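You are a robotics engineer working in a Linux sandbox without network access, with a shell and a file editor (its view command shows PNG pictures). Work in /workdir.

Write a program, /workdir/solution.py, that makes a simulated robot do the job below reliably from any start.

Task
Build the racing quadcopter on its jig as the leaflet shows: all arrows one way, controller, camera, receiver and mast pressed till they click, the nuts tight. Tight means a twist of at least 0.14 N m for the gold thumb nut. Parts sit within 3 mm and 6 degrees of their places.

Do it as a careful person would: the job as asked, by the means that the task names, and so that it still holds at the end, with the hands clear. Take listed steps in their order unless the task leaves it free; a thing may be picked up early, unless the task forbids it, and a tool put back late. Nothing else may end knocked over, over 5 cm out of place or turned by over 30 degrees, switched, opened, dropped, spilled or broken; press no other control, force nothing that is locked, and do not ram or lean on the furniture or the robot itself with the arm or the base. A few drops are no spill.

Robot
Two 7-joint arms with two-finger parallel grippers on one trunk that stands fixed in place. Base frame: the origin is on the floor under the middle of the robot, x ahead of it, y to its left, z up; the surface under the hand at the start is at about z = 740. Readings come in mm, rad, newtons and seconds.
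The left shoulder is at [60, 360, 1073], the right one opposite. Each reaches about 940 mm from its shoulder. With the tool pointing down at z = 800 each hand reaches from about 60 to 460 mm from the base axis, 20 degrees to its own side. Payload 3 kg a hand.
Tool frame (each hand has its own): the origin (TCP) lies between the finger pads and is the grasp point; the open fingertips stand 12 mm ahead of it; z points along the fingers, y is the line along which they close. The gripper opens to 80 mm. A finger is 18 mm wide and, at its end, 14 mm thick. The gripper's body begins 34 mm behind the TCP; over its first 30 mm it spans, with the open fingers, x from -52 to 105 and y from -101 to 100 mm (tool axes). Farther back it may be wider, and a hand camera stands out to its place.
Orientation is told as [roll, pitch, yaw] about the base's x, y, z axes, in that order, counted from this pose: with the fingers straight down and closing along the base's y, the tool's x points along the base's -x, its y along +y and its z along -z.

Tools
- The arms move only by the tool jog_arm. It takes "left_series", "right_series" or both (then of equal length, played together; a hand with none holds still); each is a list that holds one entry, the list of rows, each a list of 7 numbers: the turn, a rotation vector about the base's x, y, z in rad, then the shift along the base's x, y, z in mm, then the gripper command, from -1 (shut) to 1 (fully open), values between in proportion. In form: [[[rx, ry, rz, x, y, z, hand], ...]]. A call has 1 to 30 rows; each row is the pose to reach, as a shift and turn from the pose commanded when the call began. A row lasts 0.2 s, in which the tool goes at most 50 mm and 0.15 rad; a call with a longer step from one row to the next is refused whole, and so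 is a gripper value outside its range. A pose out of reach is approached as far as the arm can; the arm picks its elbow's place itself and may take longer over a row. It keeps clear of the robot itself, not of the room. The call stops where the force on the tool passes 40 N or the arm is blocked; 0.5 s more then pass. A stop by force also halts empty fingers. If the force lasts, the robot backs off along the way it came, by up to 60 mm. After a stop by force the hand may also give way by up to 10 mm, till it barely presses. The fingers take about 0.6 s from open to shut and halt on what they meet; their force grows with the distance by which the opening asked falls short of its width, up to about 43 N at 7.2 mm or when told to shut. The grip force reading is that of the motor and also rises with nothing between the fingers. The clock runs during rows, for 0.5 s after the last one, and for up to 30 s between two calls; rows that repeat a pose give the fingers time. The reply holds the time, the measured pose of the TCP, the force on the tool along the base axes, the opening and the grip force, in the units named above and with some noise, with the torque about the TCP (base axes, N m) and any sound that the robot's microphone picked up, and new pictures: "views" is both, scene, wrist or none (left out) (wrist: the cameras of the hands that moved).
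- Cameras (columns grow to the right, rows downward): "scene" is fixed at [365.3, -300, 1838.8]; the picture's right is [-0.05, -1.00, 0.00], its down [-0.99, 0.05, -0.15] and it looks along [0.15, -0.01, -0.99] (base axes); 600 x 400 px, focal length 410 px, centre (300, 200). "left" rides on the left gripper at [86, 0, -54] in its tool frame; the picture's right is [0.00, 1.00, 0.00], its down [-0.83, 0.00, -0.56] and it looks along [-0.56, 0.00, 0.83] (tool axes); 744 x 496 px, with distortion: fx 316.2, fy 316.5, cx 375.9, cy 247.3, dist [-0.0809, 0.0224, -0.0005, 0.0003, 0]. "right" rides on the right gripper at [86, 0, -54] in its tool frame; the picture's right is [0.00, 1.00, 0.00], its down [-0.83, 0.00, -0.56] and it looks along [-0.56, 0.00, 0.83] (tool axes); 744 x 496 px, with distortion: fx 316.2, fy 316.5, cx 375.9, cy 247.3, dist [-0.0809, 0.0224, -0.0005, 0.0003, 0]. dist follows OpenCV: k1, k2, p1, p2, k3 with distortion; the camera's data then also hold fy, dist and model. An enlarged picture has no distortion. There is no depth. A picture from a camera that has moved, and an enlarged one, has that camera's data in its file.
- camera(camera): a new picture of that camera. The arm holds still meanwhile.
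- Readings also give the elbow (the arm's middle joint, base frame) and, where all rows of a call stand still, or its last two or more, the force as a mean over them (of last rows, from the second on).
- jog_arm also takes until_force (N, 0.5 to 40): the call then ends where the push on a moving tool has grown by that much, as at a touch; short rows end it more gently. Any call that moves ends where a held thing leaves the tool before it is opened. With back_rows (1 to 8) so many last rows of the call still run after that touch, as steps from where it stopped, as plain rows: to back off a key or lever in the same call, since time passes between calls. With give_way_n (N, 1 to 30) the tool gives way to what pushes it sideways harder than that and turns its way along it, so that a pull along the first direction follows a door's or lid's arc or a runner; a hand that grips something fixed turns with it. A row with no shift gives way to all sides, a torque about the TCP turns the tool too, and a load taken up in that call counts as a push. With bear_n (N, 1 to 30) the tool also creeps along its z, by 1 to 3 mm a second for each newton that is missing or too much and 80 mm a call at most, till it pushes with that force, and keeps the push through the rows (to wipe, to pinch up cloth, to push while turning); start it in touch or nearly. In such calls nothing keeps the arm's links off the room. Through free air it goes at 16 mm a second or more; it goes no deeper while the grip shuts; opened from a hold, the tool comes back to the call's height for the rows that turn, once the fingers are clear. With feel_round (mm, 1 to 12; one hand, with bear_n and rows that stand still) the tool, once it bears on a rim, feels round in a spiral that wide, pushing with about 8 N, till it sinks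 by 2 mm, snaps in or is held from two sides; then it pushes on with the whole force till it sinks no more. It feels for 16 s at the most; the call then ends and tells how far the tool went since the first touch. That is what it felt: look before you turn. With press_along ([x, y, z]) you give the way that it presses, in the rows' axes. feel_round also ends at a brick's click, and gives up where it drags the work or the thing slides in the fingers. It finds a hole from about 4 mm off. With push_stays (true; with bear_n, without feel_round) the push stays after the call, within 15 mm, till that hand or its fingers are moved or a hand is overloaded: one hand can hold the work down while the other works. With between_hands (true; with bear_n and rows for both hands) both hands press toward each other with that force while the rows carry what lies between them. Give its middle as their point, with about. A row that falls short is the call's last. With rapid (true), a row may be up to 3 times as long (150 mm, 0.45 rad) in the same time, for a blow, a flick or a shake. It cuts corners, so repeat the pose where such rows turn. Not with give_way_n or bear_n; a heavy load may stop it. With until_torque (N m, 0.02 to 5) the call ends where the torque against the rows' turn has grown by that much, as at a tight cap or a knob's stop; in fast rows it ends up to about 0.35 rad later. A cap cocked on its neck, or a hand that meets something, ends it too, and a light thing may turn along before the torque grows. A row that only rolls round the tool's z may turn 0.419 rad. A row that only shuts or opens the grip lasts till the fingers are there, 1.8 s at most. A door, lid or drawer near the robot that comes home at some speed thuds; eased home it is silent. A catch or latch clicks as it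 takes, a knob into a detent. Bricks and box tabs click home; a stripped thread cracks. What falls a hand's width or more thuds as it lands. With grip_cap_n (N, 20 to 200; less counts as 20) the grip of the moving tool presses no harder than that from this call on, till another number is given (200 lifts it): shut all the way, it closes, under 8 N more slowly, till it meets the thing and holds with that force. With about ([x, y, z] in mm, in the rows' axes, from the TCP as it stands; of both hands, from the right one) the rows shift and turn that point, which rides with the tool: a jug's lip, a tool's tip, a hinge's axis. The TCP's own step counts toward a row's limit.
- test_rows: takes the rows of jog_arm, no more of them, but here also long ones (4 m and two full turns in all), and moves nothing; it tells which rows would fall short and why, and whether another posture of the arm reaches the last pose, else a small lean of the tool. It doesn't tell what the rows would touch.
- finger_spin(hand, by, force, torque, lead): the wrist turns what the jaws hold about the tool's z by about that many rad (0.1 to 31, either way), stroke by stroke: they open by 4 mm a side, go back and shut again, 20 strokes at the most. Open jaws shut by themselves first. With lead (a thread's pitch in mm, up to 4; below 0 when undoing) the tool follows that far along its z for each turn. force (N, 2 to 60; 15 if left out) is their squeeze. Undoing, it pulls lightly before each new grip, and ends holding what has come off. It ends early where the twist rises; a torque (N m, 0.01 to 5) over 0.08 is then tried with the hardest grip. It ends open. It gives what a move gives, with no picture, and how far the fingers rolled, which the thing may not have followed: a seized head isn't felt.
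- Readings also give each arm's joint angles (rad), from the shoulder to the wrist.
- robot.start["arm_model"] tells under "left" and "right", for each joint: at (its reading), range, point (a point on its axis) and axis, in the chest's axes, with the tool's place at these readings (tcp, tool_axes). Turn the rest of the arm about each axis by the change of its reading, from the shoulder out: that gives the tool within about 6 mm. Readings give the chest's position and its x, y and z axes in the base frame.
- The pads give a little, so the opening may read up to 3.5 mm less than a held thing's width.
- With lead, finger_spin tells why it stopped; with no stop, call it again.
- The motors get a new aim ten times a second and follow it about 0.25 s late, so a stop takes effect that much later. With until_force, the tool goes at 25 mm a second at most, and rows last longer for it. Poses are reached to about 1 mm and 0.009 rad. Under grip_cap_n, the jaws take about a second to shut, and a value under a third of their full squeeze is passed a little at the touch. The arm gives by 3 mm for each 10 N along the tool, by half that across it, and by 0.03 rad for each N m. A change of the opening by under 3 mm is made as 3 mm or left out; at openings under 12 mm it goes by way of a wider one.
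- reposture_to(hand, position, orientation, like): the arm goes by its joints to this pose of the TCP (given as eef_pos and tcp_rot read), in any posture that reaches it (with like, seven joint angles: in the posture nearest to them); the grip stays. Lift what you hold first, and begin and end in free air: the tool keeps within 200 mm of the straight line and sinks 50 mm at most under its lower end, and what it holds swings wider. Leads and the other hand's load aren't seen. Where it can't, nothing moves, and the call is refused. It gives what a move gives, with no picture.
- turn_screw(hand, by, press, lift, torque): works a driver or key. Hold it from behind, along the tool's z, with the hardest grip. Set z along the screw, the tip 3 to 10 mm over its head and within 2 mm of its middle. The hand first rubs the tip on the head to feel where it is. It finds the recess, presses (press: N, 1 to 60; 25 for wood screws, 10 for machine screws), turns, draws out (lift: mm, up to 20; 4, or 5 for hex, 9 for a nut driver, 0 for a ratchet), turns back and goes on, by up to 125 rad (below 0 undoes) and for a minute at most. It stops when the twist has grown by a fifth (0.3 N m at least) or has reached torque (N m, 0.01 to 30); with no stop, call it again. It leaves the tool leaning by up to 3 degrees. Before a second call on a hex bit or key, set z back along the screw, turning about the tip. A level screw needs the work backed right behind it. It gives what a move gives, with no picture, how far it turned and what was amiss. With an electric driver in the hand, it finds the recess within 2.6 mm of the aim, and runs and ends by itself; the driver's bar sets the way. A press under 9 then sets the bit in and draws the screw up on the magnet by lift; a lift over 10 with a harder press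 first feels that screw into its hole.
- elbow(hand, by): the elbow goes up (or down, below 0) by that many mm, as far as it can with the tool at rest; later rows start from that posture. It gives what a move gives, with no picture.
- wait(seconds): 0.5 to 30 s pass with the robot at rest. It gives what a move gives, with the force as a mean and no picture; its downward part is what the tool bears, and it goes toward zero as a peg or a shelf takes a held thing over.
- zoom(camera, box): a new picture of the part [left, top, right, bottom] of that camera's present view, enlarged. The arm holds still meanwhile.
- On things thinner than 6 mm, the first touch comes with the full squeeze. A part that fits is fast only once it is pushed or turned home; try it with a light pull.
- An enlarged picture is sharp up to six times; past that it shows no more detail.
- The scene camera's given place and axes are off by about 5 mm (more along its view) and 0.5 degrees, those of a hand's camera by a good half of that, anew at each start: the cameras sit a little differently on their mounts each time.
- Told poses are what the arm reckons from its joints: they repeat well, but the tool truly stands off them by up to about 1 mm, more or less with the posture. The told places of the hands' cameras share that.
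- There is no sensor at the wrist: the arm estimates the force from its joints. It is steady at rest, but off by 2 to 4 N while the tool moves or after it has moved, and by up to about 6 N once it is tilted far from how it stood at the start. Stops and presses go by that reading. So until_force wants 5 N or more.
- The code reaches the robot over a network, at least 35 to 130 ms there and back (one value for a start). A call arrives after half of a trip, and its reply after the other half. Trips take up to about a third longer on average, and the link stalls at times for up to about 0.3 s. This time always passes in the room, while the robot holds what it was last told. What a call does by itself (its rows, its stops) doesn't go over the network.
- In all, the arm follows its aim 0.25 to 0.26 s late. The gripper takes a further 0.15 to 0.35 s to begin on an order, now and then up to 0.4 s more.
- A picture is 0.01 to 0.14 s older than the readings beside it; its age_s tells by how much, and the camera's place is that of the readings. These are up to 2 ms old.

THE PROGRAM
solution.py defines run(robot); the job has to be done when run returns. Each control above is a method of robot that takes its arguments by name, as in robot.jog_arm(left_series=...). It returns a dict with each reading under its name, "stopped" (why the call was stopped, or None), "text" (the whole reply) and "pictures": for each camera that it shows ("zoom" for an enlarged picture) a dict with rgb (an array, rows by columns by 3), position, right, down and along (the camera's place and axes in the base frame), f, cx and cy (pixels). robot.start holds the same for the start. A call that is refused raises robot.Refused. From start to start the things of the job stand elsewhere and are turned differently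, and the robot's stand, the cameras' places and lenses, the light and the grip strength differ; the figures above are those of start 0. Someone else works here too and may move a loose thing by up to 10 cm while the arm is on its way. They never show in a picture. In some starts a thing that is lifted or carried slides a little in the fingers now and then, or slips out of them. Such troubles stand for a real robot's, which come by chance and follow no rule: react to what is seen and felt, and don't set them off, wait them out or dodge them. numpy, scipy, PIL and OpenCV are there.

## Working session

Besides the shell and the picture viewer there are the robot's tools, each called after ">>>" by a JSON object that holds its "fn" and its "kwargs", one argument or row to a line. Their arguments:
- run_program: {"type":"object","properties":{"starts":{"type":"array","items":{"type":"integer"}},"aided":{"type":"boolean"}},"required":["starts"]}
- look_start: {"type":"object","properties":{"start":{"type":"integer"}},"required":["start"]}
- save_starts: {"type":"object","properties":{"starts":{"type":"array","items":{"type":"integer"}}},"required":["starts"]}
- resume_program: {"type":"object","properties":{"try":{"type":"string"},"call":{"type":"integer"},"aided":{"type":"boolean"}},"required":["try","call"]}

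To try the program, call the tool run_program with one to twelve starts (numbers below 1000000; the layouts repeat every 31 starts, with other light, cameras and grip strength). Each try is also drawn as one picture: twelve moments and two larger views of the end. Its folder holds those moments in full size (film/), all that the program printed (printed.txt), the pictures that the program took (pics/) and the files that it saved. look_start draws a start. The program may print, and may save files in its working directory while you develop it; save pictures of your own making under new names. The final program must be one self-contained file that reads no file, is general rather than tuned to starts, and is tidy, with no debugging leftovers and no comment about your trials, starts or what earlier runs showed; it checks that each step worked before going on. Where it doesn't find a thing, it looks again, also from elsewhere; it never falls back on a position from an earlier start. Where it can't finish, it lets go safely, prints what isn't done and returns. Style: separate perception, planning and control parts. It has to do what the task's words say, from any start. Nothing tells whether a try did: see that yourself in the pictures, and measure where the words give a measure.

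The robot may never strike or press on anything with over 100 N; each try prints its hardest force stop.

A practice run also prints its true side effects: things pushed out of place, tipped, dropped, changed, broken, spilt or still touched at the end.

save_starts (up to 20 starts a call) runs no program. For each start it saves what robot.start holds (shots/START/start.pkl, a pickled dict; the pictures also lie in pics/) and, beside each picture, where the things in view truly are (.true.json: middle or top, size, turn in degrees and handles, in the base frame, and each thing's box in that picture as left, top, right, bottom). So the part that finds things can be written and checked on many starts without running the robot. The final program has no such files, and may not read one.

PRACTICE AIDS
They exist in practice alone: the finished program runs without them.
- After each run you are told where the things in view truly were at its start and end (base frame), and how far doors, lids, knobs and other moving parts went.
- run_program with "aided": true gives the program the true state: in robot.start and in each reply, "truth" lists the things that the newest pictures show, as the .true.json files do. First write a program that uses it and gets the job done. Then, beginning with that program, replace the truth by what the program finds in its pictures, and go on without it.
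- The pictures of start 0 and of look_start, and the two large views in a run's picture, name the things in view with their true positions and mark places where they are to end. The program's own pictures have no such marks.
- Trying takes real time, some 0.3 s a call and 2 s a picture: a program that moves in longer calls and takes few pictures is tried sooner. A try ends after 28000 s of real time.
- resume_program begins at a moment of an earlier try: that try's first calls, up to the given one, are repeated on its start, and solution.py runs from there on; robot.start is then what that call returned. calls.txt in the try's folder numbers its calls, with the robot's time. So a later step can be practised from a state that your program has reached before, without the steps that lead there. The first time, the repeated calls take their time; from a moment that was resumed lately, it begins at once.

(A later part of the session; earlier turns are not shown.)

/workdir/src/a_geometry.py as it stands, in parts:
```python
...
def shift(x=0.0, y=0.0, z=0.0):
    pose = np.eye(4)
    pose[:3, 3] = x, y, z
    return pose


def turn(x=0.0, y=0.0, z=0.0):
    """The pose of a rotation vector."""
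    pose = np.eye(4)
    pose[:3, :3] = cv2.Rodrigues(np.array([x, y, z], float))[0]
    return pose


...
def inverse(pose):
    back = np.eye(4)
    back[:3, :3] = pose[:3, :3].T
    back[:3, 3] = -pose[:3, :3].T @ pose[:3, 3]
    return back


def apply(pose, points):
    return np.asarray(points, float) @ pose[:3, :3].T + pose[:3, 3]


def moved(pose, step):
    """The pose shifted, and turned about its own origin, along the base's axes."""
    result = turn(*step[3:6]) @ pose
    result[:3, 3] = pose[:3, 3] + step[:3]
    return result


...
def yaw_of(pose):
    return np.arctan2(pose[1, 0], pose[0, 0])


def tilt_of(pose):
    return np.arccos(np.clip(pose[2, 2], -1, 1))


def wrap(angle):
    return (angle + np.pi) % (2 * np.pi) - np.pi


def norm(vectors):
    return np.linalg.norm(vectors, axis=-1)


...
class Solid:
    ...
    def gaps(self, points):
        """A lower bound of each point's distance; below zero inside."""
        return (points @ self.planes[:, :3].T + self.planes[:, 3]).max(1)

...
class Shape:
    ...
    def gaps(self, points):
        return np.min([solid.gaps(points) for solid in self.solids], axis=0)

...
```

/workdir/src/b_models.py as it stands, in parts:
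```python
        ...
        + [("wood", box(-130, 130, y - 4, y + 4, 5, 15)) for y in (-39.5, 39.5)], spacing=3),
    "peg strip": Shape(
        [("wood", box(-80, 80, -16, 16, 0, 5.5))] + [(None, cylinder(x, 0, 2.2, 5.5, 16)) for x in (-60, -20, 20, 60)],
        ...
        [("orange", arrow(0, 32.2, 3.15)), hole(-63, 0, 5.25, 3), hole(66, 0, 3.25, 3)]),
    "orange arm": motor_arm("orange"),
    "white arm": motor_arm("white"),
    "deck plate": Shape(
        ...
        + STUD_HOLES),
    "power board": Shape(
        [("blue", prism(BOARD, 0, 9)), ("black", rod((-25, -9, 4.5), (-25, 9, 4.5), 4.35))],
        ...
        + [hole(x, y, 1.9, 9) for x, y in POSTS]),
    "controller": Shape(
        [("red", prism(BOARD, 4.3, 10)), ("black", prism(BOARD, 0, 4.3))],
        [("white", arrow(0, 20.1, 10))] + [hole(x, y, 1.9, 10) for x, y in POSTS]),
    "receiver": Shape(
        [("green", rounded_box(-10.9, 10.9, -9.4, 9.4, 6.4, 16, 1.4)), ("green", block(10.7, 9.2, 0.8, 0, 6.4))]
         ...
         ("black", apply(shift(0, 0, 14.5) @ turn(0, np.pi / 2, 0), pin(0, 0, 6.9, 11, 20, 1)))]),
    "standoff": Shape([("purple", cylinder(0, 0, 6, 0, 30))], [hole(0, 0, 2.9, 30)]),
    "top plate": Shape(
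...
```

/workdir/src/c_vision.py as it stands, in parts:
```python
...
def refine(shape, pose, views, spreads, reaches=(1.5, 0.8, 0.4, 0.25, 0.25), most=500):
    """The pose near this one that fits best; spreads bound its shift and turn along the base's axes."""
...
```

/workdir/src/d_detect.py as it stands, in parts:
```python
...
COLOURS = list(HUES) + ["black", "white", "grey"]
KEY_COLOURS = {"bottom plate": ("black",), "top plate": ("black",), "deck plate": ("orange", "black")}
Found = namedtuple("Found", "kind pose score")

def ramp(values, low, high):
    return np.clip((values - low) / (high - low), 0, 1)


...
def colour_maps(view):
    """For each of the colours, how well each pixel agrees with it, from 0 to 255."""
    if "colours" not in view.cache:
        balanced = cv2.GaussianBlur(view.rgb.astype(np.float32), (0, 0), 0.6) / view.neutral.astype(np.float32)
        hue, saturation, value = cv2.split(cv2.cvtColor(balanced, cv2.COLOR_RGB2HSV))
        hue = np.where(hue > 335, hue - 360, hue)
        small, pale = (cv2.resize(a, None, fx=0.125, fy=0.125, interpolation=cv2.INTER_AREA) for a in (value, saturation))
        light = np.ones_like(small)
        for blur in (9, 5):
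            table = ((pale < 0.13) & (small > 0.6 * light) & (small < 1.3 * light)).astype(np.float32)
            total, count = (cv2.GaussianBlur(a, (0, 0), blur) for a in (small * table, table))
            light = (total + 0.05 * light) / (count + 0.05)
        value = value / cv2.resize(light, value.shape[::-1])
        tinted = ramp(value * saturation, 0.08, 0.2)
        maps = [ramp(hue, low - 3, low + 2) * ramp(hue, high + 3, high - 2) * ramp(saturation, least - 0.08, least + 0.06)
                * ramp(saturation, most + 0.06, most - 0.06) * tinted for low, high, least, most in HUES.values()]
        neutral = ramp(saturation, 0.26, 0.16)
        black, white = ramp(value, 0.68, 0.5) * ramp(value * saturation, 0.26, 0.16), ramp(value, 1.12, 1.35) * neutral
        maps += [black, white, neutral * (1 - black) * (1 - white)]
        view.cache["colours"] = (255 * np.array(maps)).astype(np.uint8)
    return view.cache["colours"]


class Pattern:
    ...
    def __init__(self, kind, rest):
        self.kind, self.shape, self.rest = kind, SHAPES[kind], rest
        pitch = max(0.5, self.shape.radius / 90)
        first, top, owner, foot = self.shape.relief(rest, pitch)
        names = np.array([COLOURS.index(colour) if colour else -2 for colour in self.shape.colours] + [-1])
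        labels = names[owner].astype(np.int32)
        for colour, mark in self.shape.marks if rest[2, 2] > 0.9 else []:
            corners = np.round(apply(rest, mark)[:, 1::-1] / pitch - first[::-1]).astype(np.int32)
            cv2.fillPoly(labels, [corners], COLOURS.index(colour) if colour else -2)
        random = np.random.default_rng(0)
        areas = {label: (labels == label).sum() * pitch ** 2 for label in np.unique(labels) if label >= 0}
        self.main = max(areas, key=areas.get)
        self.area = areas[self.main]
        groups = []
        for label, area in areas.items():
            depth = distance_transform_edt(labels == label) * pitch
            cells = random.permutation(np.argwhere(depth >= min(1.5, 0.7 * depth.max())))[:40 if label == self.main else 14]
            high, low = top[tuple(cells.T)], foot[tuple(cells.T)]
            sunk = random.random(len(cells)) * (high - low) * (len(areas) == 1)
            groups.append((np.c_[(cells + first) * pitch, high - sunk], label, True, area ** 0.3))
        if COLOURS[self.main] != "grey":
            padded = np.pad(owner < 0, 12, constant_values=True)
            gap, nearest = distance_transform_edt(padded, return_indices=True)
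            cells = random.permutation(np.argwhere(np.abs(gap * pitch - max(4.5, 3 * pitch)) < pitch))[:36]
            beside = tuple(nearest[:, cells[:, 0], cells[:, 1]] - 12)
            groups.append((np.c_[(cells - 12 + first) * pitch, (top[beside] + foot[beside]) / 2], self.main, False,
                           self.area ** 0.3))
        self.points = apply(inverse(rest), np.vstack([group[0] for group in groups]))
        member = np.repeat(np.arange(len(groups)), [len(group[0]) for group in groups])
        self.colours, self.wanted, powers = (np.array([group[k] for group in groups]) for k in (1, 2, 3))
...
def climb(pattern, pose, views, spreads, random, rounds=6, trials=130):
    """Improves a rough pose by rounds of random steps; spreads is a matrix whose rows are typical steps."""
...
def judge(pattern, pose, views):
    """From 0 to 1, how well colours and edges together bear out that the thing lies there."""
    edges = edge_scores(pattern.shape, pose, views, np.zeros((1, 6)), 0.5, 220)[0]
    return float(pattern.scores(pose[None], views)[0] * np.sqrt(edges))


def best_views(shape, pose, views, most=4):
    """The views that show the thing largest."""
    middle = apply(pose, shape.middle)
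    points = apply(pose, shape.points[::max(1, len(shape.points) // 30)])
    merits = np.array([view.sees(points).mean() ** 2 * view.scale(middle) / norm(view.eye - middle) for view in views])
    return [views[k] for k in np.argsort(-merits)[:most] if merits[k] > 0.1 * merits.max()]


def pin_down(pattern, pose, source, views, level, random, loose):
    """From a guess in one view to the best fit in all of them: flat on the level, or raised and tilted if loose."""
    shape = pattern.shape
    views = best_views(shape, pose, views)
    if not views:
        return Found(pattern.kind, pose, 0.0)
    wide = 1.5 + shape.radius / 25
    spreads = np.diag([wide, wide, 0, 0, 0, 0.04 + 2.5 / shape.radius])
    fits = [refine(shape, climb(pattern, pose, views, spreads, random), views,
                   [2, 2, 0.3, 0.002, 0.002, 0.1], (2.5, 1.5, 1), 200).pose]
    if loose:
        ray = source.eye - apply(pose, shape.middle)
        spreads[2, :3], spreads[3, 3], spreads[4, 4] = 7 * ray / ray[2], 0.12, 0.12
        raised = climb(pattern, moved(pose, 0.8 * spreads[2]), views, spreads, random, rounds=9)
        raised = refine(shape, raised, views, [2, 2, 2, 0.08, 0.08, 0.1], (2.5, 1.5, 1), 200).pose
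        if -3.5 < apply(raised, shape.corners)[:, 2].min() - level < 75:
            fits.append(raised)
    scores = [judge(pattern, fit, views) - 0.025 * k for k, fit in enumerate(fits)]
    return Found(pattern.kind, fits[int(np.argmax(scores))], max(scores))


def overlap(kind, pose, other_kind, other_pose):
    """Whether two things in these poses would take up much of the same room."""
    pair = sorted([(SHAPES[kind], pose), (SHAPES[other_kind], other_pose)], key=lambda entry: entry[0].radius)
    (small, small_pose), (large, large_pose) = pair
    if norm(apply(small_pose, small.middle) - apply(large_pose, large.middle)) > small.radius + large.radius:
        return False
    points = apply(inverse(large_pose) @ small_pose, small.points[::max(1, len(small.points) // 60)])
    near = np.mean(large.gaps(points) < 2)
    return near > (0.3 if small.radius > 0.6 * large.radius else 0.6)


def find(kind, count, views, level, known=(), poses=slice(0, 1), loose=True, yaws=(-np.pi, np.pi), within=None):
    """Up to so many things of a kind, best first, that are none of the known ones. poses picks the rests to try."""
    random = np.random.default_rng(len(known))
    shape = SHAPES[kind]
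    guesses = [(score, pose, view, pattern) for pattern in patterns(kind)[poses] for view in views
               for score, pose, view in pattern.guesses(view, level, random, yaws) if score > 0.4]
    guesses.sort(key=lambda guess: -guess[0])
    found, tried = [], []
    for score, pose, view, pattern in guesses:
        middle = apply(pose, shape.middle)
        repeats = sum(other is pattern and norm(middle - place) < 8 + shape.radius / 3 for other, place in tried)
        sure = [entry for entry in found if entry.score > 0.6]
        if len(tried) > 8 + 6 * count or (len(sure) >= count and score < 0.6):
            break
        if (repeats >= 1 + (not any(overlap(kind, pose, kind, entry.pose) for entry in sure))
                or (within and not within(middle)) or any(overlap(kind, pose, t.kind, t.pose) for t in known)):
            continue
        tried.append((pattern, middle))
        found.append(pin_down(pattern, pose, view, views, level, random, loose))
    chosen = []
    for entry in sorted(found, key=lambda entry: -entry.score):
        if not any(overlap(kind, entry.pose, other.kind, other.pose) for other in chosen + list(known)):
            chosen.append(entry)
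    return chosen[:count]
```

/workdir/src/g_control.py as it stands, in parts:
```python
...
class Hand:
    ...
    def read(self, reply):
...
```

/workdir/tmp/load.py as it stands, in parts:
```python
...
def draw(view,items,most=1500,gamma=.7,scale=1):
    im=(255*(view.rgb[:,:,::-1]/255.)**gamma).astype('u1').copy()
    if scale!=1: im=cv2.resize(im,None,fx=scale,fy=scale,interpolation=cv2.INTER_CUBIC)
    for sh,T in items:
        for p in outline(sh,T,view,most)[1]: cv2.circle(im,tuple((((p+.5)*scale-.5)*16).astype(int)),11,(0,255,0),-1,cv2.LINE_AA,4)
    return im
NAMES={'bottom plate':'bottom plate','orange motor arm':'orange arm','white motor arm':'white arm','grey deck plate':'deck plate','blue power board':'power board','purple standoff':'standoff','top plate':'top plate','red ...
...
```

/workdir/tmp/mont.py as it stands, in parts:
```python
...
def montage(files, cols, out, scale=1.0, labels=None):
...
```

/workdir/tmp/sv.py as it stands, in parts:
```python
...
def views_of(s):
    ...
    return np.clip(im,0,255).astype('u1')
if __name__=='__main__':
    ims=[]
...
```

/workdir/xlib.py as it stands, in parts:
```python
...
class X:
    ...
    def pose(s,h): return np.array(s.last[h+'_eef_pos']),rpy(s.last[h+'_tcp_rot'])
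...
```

View /workdir/tmp/m.png

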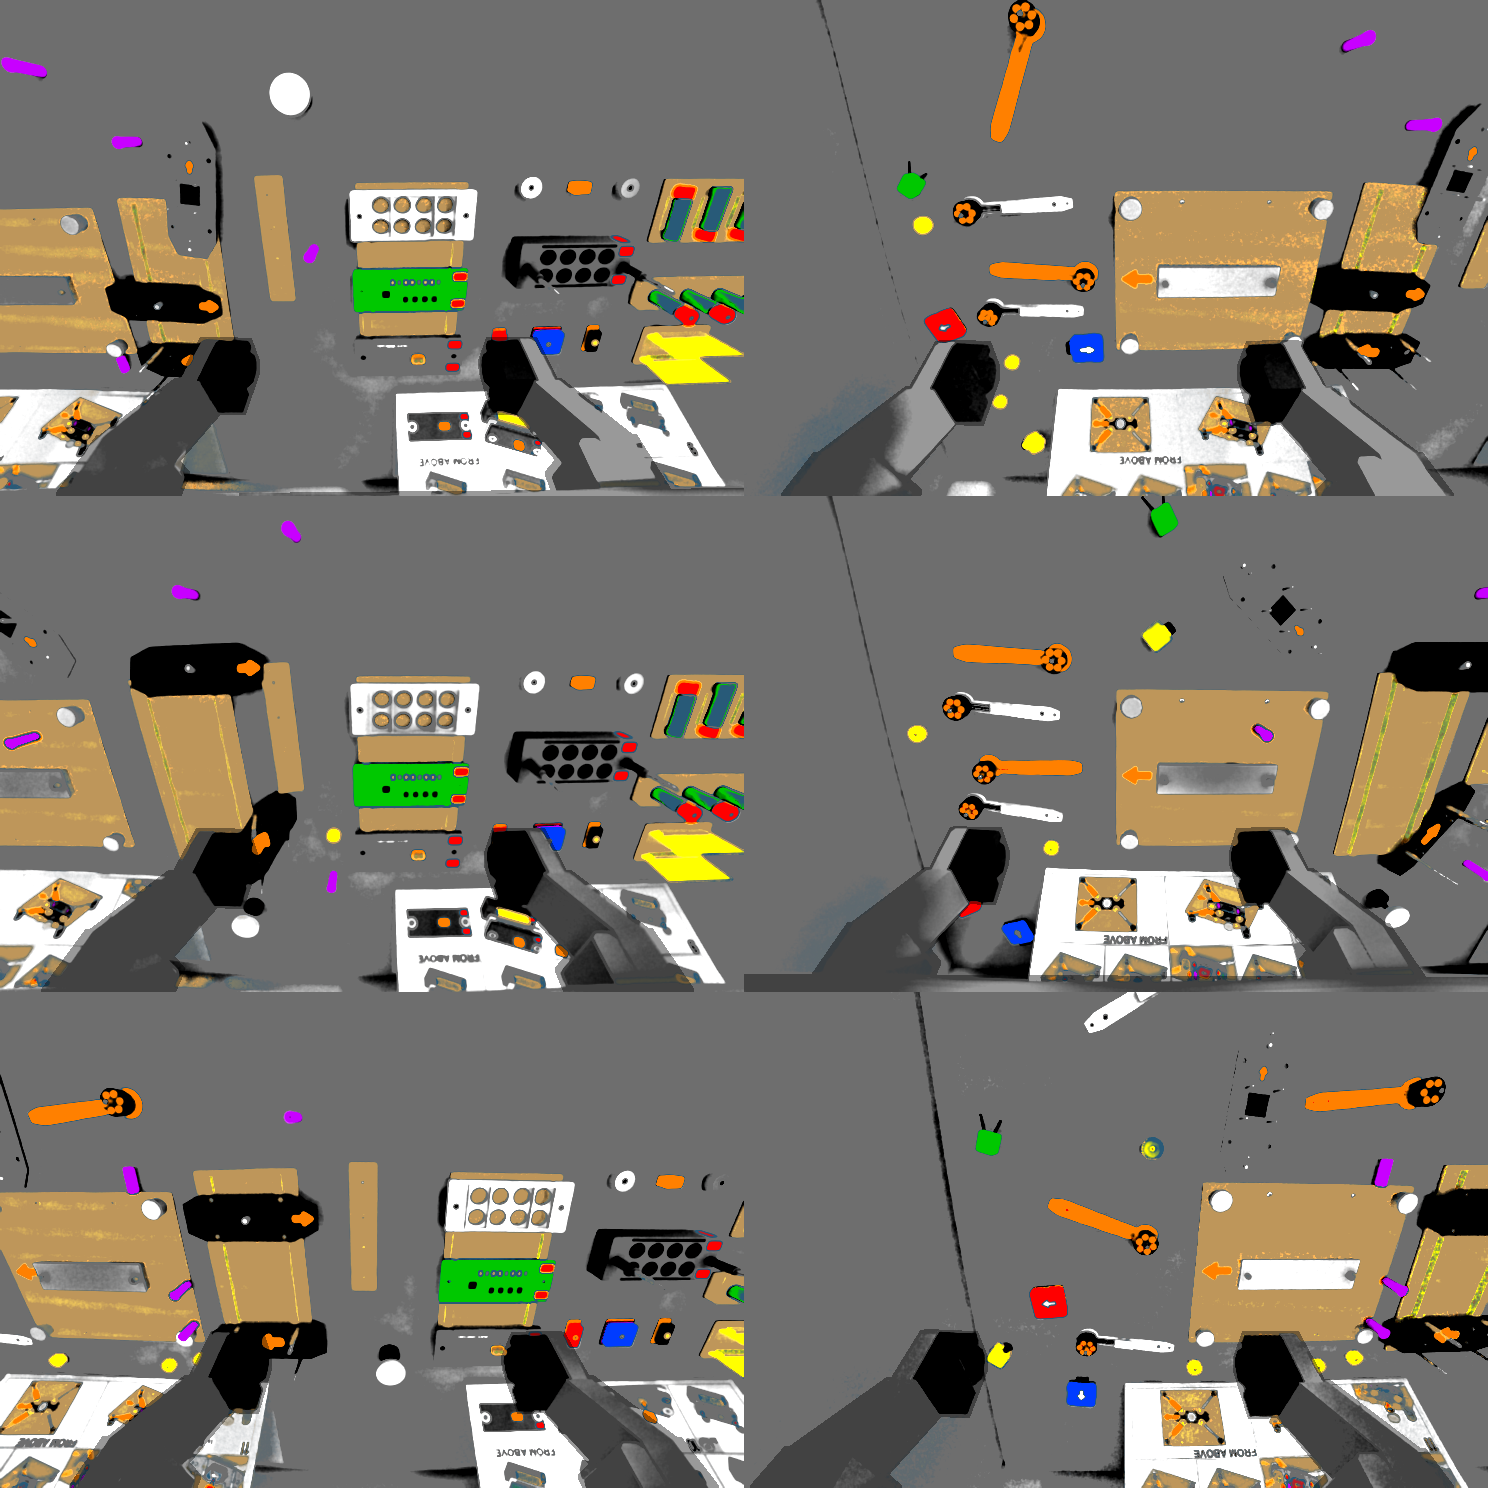

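```bash
cd /workdir; python3 - <<'E'
s=open('/workdir/src/d_detect.py').read()
s=s.replace('''        tinted = ramp(value * saturation, 0.08, 0.2)
''','''        tinted = ramp(value * saturation, 0.08, 0.2)
        saturation = saturation + 0.5 * ramp(value, 1.5, 1.9) * ramp(hue, 40, 45) * ramp(saturation, 0.2, 0.3)  # gleams
''').replace("ramp(value * saturation, 0.26, 0.16)","ramp(value * saturation, 0.42, 0.28)")
open('/workdir/src/d_detect.py','w').write(s)
E
cat > tmp/det.py <<'E'
src=open('/workdir/tmp/sv.py').read(); exec(src[:src.index("if __name__")])
KIT={"bottom plate":1,"top plate":1,"deck plate":1,"orange arm":2,"white arm":2,"power board":1,"controller":1,"receiver":1,"camera":1,"mast":1,"standoff":4,"nut":4}
ims=[]
for s in map(int,sys.argv[1:]):
    vs,truth=views_of(s); t0=time.time(); known=[]; print('==',s)
    for kind,n in (('jig',1),('leaflet',2),('rack',1),('peg strip',1)):
        t=time.time(); fs=find(kind,n+1,vs,740,known,loose=False,**(dict(yaws=(-.3,.3)) if kind=='leaflet' else {}))
        print(kind,[(f.pose[:3,3].round(0).tolist(),round(yaw_of(f.pose)/DEG),round(f.score,2)) for f in fs],round(time.time()-t,1)); known+=fs[:n]
        if kind=='leaflet':
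            for v in vs: v.hiders+=[(SHAPES[kind],f.pose) for f in fs[:n]]
    for kind,n in KIT.items():
        t=time.time(); fs=find(kind,n+1,vs,740,known,poses=slice(0,3 if kind in('camera','standoff') else 1)); txt=''
        for f in fs:
            m=apply(f.pose,SHAPES[kind].middle); tr=[x for x in truth if NAMES[x['name']]==kind]; x=min(tr,key=lambda x:norm(m-x['centre'])) if tr else None
            if x and norm(m-x['centre'])<15: txt+=f" [{f.score:.2f} d={norm(m-x['centre']):.1f}"+(f" y{wrap(yaw_of(f.pose)-x['yaw']*DEG)/DEG:.0f}" if kind not in ROUND else '')+f" t{tilt_of(f.pose)/DEG:.0f}/{x['tilt']}]"
            else: txt+=f" ({f.score:.2f} {m.round(0)})"
        print(' ',kind,txt,round(time.time()-t,1)); known+=fs[:n]
    print('total',round(time.time()-t0,1)); ims+=[draw(vs[k],[(SHAPES[f.kind],f.pose) for f in known],300) for k in (1,2)]
montage(ims[:6],2,'tmp/m.png')
E
python3 tmp/det.py 41 42 47
```

```text
== 41
jig [([650.0, -122.0, 740.0], -90, 0.83), ([667.0, -179.0, 740.0], -93, 0.29)] 2.0
leaflet [([829.0, -122.0, 740.0], 0, 0.6), ([832.0, 584.0, 740.0], -11, 0.42), ([919.0, 819.0, 740.0], -19, 0.37)] 0.6
rack [([592.0, 96.0, 740.0], -1, 0.6), ([605.0, 387.0, 740.0], 0, 0.37)] 1.0
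peg strip [([651.0, 248.0, 739.0], 155, 0.78), ([702.0, 408.0, 740.0], 90, 0.51)] 2.0
  bottom plate  [0.75 d=2.9 y-1 t23/23] [0.58 d=9.3 y0 t6/23] 3.1
  top plate  [0.75 d=6.2 y-2 t0/7] (0.43 [466.  94. 746.]) 2.5
  deck plate  [0.73 d=0.6 y0 t0/0] (0.36 [745. 648. 751.]) 5.7
  orange arm  [0.79 d=1.3 y0 t0/0] [0.78 d=1.5 y-0 t0/0] (0.34 [465.  94. 757.]) 3.2
  white arm  [0.80 d=1.0 y-0 t0/0] [0.76 d=1.4 y-0 t0/0] (0.40 [1170.  -46.  757.]) 4.2
  power board  [0.77 d=2.0 y0 t0/0] (0.37 [740. 585. 745.]) 0.5
  controller  [0.69 d=1.5 y-0 t0/0] (0.23 [738. 526. 745.]) 0.7
  receiver  [0.78 d=1.5 y0 t0/0] (0.39 [675. 336. 748.]) 1.6
  camera  [0.77 d=2.1 y-1 t90/90] (0.39 [772. 768. 750.]) 2.9
  mast  [0.72 d=3.4 t10/0] (0.40 [566. 440. 762.]) 3.0
  standoff  [0.72 d=3.2 t90/102] [0.65 d=3.5 t1/0] [0.63 d=0.9 t2/0] [0.60 d=2.1 t13/0] (0.36 [646. 242. 746.]) 5.0
  nut  (0.88 [ 514. -198.  746.]) (0.85 [ 739. -459.  746.]) (0.84 [ 790. -465.  746.]) (0.47 [732. 743. 757.]) (0.46 [908. 268. 746.]) 1.7
total 39.6
== 42
jig [([650.0, -221.0, 740.0], -90, 0.84), ([639.0, 96.0, 740.0], -1, 0.34)] 1.6
leaflet [([805.0, -238.0, 740.0], -1, 0.55), ([829.0, 406.0, 740.0], 0, 0.41), ([914.0, 494.0, 740.0], -8, 0.38)] 0.8
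rack [([649.0, 24.0, 740.0], 0, 0.57), ([600.0, 287.0, 740.0], 8, 0.31)] 1.0
peg strip [([585.0, 141.0, 740.0], 2, 0.82), ([604.0, 308.0, 740.0], 90, 0.52)] 2.3
  bottom plate  [0.67 d=1.3 y0 t14/14] (0.43 [1106. -212.  766.]) 2.2
  top plate  [0.76 d=1.5 y0 t21/21] (0.52 [1093. -202.  746.]) 2.3
  deck plate  [0.72 d=0.8 y-1 t0/0] (0.36 [ 509. -425.  751.]) 6.5
  orange arm  [0.84 d=1.1 y-0 t0/0] [0.80 d=1.0 y-0 t0/0] (0.34 [736.  97. 757.]) 2.5
  white arm  [0.78 d=1.6 y-0 t0/0] [0.75 d=1.3 y-0 t0/0] (0.46 [914. 677. 757.]) 3.1
  power board  (0.40 [739. 484. 744.]) (0.28 [ 912. -481.  744.]) 0.3
  controller  [0.58 d=2.4 y0 t0/0] (0.24 [738. 429. 745.]) 0.7
  receiver  [0.81 d=0.8 y-0 t0/0] (0.44 [674. 684. 748.]) 2.7
  camera  [0.79 d=1.2 y0 t90/90] (0.39 [727. 633. 778.]) 3.3
  mast  [0.73 d=2.5 t0/0] (0.42 [543. 339. 761.]) 3.5
  standoff  [0.77 d=1.1 t0/0] [0.73 d=2.1 t0/0] [0.71 d=1.4 t0/0] [0.66 d=1.7 t0/0] (0.37 [ 590. -174.  789.]) 3.7
  nut  [0.84 d=1.4 t0/0] (0.84 [ 760. -436.  746.]) (0.83 [730. 194. 745.]) [0.80 d=1.6 t0/0] (0.44 [773. 655. 773.]) 2.1
total 38.7
== 47
jig [([650.0, -120.0, 740.0], -90, 0.85), ([640.0, 52.0, 740.0], 0, 0.27)] 1.9
leaflet [([830.0, -121.0, 740.0], 0, 0.6), ([833.0, 585.0, 740.0], -5, 0.45), ([892.0, 705.0, 740.0], 11, 0.33)] 0.6
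rack [([562.0, 346.0, 740.0], -89, 0.37), ([615.0, 115.0, 740.0], -179, 0.35)] 1.3
peg strip [([589.0, 232.0, 740.0], 180, 0.83), ([700.0, 407.0, 740.0], 90, 0.46)] 2.2
  bottom plate  [0.64 d=6.1 y180 t0/0] (0.40 [1090.  514.  766.]) 2.5
  top plate  [0.76 d=1.0 y-0 t1/0] (0.48 [572.  99. 746.]) 2.6
  deck plate  [0.74 d=1.1 y-1 t0/0] (0.34 [ 609. -315.  751.]) 5.8
  orange arm  [0.82 d=1.1 y-0 t0/0] [0.75 d=0.6 y0 t0/0] (0.34 [743. 109. 757.]) 2.7
  white arm  [0.78 d=1.0 y-1 t0/0] [0.72 d=1.3 y0 t0/0] (0.29 [534. 354. 777.]) 4.2
  power board  [0.80 d=1.3 y0 t0/0] (0.40 [739. 582. 745.]) 0.4
  controller  [0.73 d=1.3 y180 t0/0] (0.19 [739. 509. 745.]) 0.5
  receiver  [0.73 d=0.3 y-1 t0/0] (0.41 [672. 736. 748.]) 1.7
  camera  [0.66 d=1.5 y2 t80/90] (0.43 [777. 770. 750.]) 4.4
  mast  [0.71 d=0.5 t0/0] (0.46 [540. 434. 770.]) 3.3
  standoff  [0.75 d=0.8 t90/90] [0.70 d=0.1 t0/0] [0.57 d=0.5 t0/0] [0.55 d=0.8 t1/0] (0.52 [462. 164. 782.]) 7.0
  nut  (0.89 [ 507. -304.  746.]) [0.86 d=1.0 t0/0] (0.81 [786.  -6. 746.]) (0.80 [799. -58. 746.]) (0.49 [747. 780. 746.]) 4.6
total 45.5
```

```bash
cd /workdir; python3 - <<'E'
s=open('/workdir/src/d_detect.py').read()
s=s.replace('''            cells = random.permutation(np.argwhere(depth >= min(1.5, 0.7 * depth.max())))[:40 if label == self.main else 14]
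''','''            least = min(max(1.5, pitch), 0.55 * depth.max())
            cells = random.permutation(np.argwhere(depth >= least))[:16]
            if label == self.main:
                inside = distance_transform_edt(owner >= 0) * pitch
                cells = np.vstack([cells, random.permutation(np.argwhere((depth >= least) & (inside < least + 2.5)))[:26]])
''')
s=s.replace("pitch = max(0.5, self.shape.radius / 90)","pitch = max(0.5, self.shape.radius / 150)")
s=s.replace('''        if COLOURS[self.main] != "grey":
''','''        if COLOURS[self.main] != "grey":
''')
a=s.index('def pin_down'); b=s.index('def overlap')
s=s[:a]+'''def right_way_round(pattern, pose, views, spreads, reaches):
    """Of this pose and those that the thing's outline cannot tell from it, the best one, as (score, pose)."""
    pivot = shift(*pattern.shape.middle)
    poses = [pose] + [refine(pattern.shape, pose @ pivot @ twin @ inverse(pivot) @ shift(*offset), views, spreads,
                             reaches, 200).pose for twin, offset in TWINS.get(pattern.kind, [])]
    scores = [judge(pattern, pose, views) for pose in poses]
    return max(scores), poses[int(np.argmax(scores))]


def pin_down(pattern, pose, source, views, level, random, loose):
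    """From a guess in one view to the best fit in all of them: flat on the level, or raised and tilted if loose."""
    shape = pattern.shape
    views = best_views(shape, pose, views)
    if not views:
        return Found(pattern.kind, pose, 0.0)
    wide, reaches = 1.5 + shape.radius / 25, (2.5, 1.5, 1)
    spreads, bounds = np.diag([wide, wide, 0, 0, 0, 0.04 + 2.5 / shape.radius]), [2, 2, 0.3, 0.002, 0.002, 0.1]
    best = refine(shape, climb(pattern, pose, views, spreads, random), views, bounds, reaches, 200).pose
    score = judge(pattern, best, views)
    if loose and (score < 0.7 or shape.radius > 50):
        ray = source.eye - apply(pose, shape.middle)
        tilt = 0.12 if shape.radius > 50 else 0.03
        spreads[2, :3], spreads[3, 3], spreads[4, 4] = 7 * ray / ray[2], tilt, tilt
        raised = climb(pattern, moved(pose, 0.8 * spreads[2]), views, spreads, random, rounds=9)
        raised = refine(shape, raised, views, [2, 2, 2, tilt, tilt, 0.1], reaches, 200).pose
        rival = judge(pattern, raised, views)
        if -3.5 < apply(raised, shape.corners)[:, 2].min() - level < 75 and rival > score + 0.015:
            best, score, bounds = raised, rival, [2, 2, 2, tilt, tilt, 0.1]
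    if score > 0.4:
        score, best = right_way_round(pattern, best, views, bounds, reaches)
    return Found(pattern.kind, best, score)


'''+s[b:]
s=s.replace('''    points = apply(inverse(large_pose) @ small_pose, small.points[::max(1, len(small.points) // 60)])
    near = np.mean(large.gaps(points) < 2)
    return near > (0.3 if small.radius > 0.6 * large.radius else 0.6)
''','''    back = inverse(large_pose) @ small_pose
    if small.radius > 0.7 * large.radius and norm(apply(back, small.middle) - large.middle) < min(small.radius * 0.6, 16):
        return True
    near = np.mean(large.gaps(apply(back, small.points[::max(1, len(small.points) // 60)])) < 2)
    return near > (0.3 if small.radius > 0.6 * large.radius else 0.6)
''')
s=s.replace('''Found = namedtuple''','''HALF_TURN = [(turn(z=np.pi), (0, 0, 0))]
TWINS = {"jig": HALF_TURN, "bottom plate": HALF_TURN, "deck plate": HALF_TURN, "top plate": HALF_TURN,
         "controller": [(turn(z=k * np.pi / 2), (0, 0, 0)) for k in (1, 2, 3)], "camera": [(turn(x=np.pi), (0, 0, 0))]}
Found = namedtuple''')
s=s.replace("pose @ pivot @ twin @ inverse(pivot) @ shift(*offset)","pose @ pivot @ twin @ inverse(pivot)").replace("for twin, offset in TWINS","for twin in TWINS")
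s=s.replace("[(turn(z=np.pi), (0, 0, 0))]","[turn(z=np.pi)]").replace("(turn(z=k * np.pi / 2), (0, 0, 0))","turn(z=k * np.pi / 2)").replace("[(turn(x=np.pi), (0, 0, 0))]","[turn(x=np.pi)]")
s=s.replace("(len(sure) >= count and score < 0.6)","(len(sure) >= count and score < 0.7)")
open('/workdir/src/d_detect.py','w').write(s)
s=open('tmp/det.py').read()
s=s.replace("(('jig',1),('leaflet',2),('rack',1),('peg strip',1))","(('jig',1),('leaflet',2))").replace("n+1","n").replace('KIT={"bottom plate":1,"top plate":1,"deck plate":1,','KIT={"bottom plate":1,"top plate":1,"deck plate":1,"rack":1,"peg strip":1,')
s=s.replace("else 1)); txt=''","else 1),loose=kind not in('rack','peg strip')); txt=''").replace("known+=fs[:n]\n    print('total'","known+=fs[:n]\n        if 'plate' in kind:\n            for v in vs: v.hiders+=[(SHAPES[kind],f.pose) for f in fs[:n]]\n    print('total'")
open('tmp/det.py','w').write(s)
E
python3 -m cProfile -s tottime tmp/det.py 47 | head -42
```

```text
== 47
jig [([650.0, -120.0, 740.0], -90, 0.8)] 0.8
leaflet [([828.0, 588.0, 740.0], 0, 0.63), ([829.0, -210.0, 740.0], 0, 0.45)] 0.9
  bottom plate  [0.63 d=5.3 y179 t4/0] 0.6
  top plate  [0.77 d=0.9 y-0 t0/0] 0.8
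  deck plate  [0.74 d=1.1 y-1 t0/0] 5.5
  rack  (0.68 [646. 100. 747.]) 1.4
  peg strip  (0.83 [590. 232. 748.]) 2.0
  orange arm  [0.81 d=1.1 y-0 t0/0] [0.75 d=0.6 y0 t0/0] 0.9
  white arm  [0.80 d=1.0 y-1 t0/0] [0.63 d=5.6 y-0 t12/0] 1.7
  power board  (0.39 [741. 584. 745.]) 0.4
  controller  [0.73 d=1.4 y180 t0/0] 0.4
  receiver  [0.72 d=0.3 y-1 t0/0] 1.1
  camera  [0.71 d=2.3 y-0 t89/90] 4.0
  mast  [0.69 d=0.5 t0/0] 3.7
  standoff  [0.73 d=0.8 t90/90] [0.69 d=0.2 t1/0] [0.59 d=0.4 t1/0] [0.59 d=3.0 t0/0] 8.5
  nut  (0.89 [ 507. -304.  746.]) [0.85 d=1.1 t0/0] (0.82 [786.  -6. 746.]) (0.81 [799. -58. 746.]) 1.3
total 34.0
         11863037 function calls (11847856 primitive calls) in 35.226 seconds

   Ordered by: internal time

   ncalls  tottime  percall  cumtime  percall filename:lineno(function)
    56130    5.892    0.000    6.817    0.000 c_vision.py:26(pixels)
  1238365    5.045    0.000    5.045    0.000 {method 'reduce' of 'numpy.ufunc' objects}
   255743    4.636    0.000    9.931    0.000 a_geometry.py:154(hides)
     2720    2.767    0.001    9.742    0.004 d_detect.py:98(scores)
   201167    2.184    0.000    2.221    0.000 a_geometry.py:50(apply)
     1558    1.295    0.001   14.691    0.009 c_vision.py:197(edge_scores)
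    49580    1.130    0.000   11.085    0.000 a_geometry.py:206(hides)
   325424    1.028    0.000    1.080    0.000 _methods.py:98(_clip)
   273006    0.803    0.000    1.855    0.000 _linalg.py:2623(norm)
    15617    0.680    0.000    2.295    0.000 c_vision.py:41(holds)
   120806    0.521    0.000    0.787    0.000 a_geometry.py:43(inverse)
     7530    0.415    0.000    3.965    0.001 a_geometry.py:212(edges_seen)
    56824    0.357    0.000    0.397    0.000 shape_base.py:380(stack)
     2481    0.304    0.000    0.763    0.000 c_vision.py:114(edge_offsets)
      114    0.292    0.003    5.678    0.050 d_detect.py:114(guesses)
   325424    0.277    0.000    1.709    0.000 fromnumeric.py:2241(clip)
     8210    0.265    0.000    0.265    0.000 {built-in method numpy._core._multiarray_umath.c_einsum}
      242    0.248    0.001   17.300    0.071 d_detect.py:158(climb)
   149440    0.241    0.000    0.327    0.000 _twodim_base_impl.py:176(eye)
```

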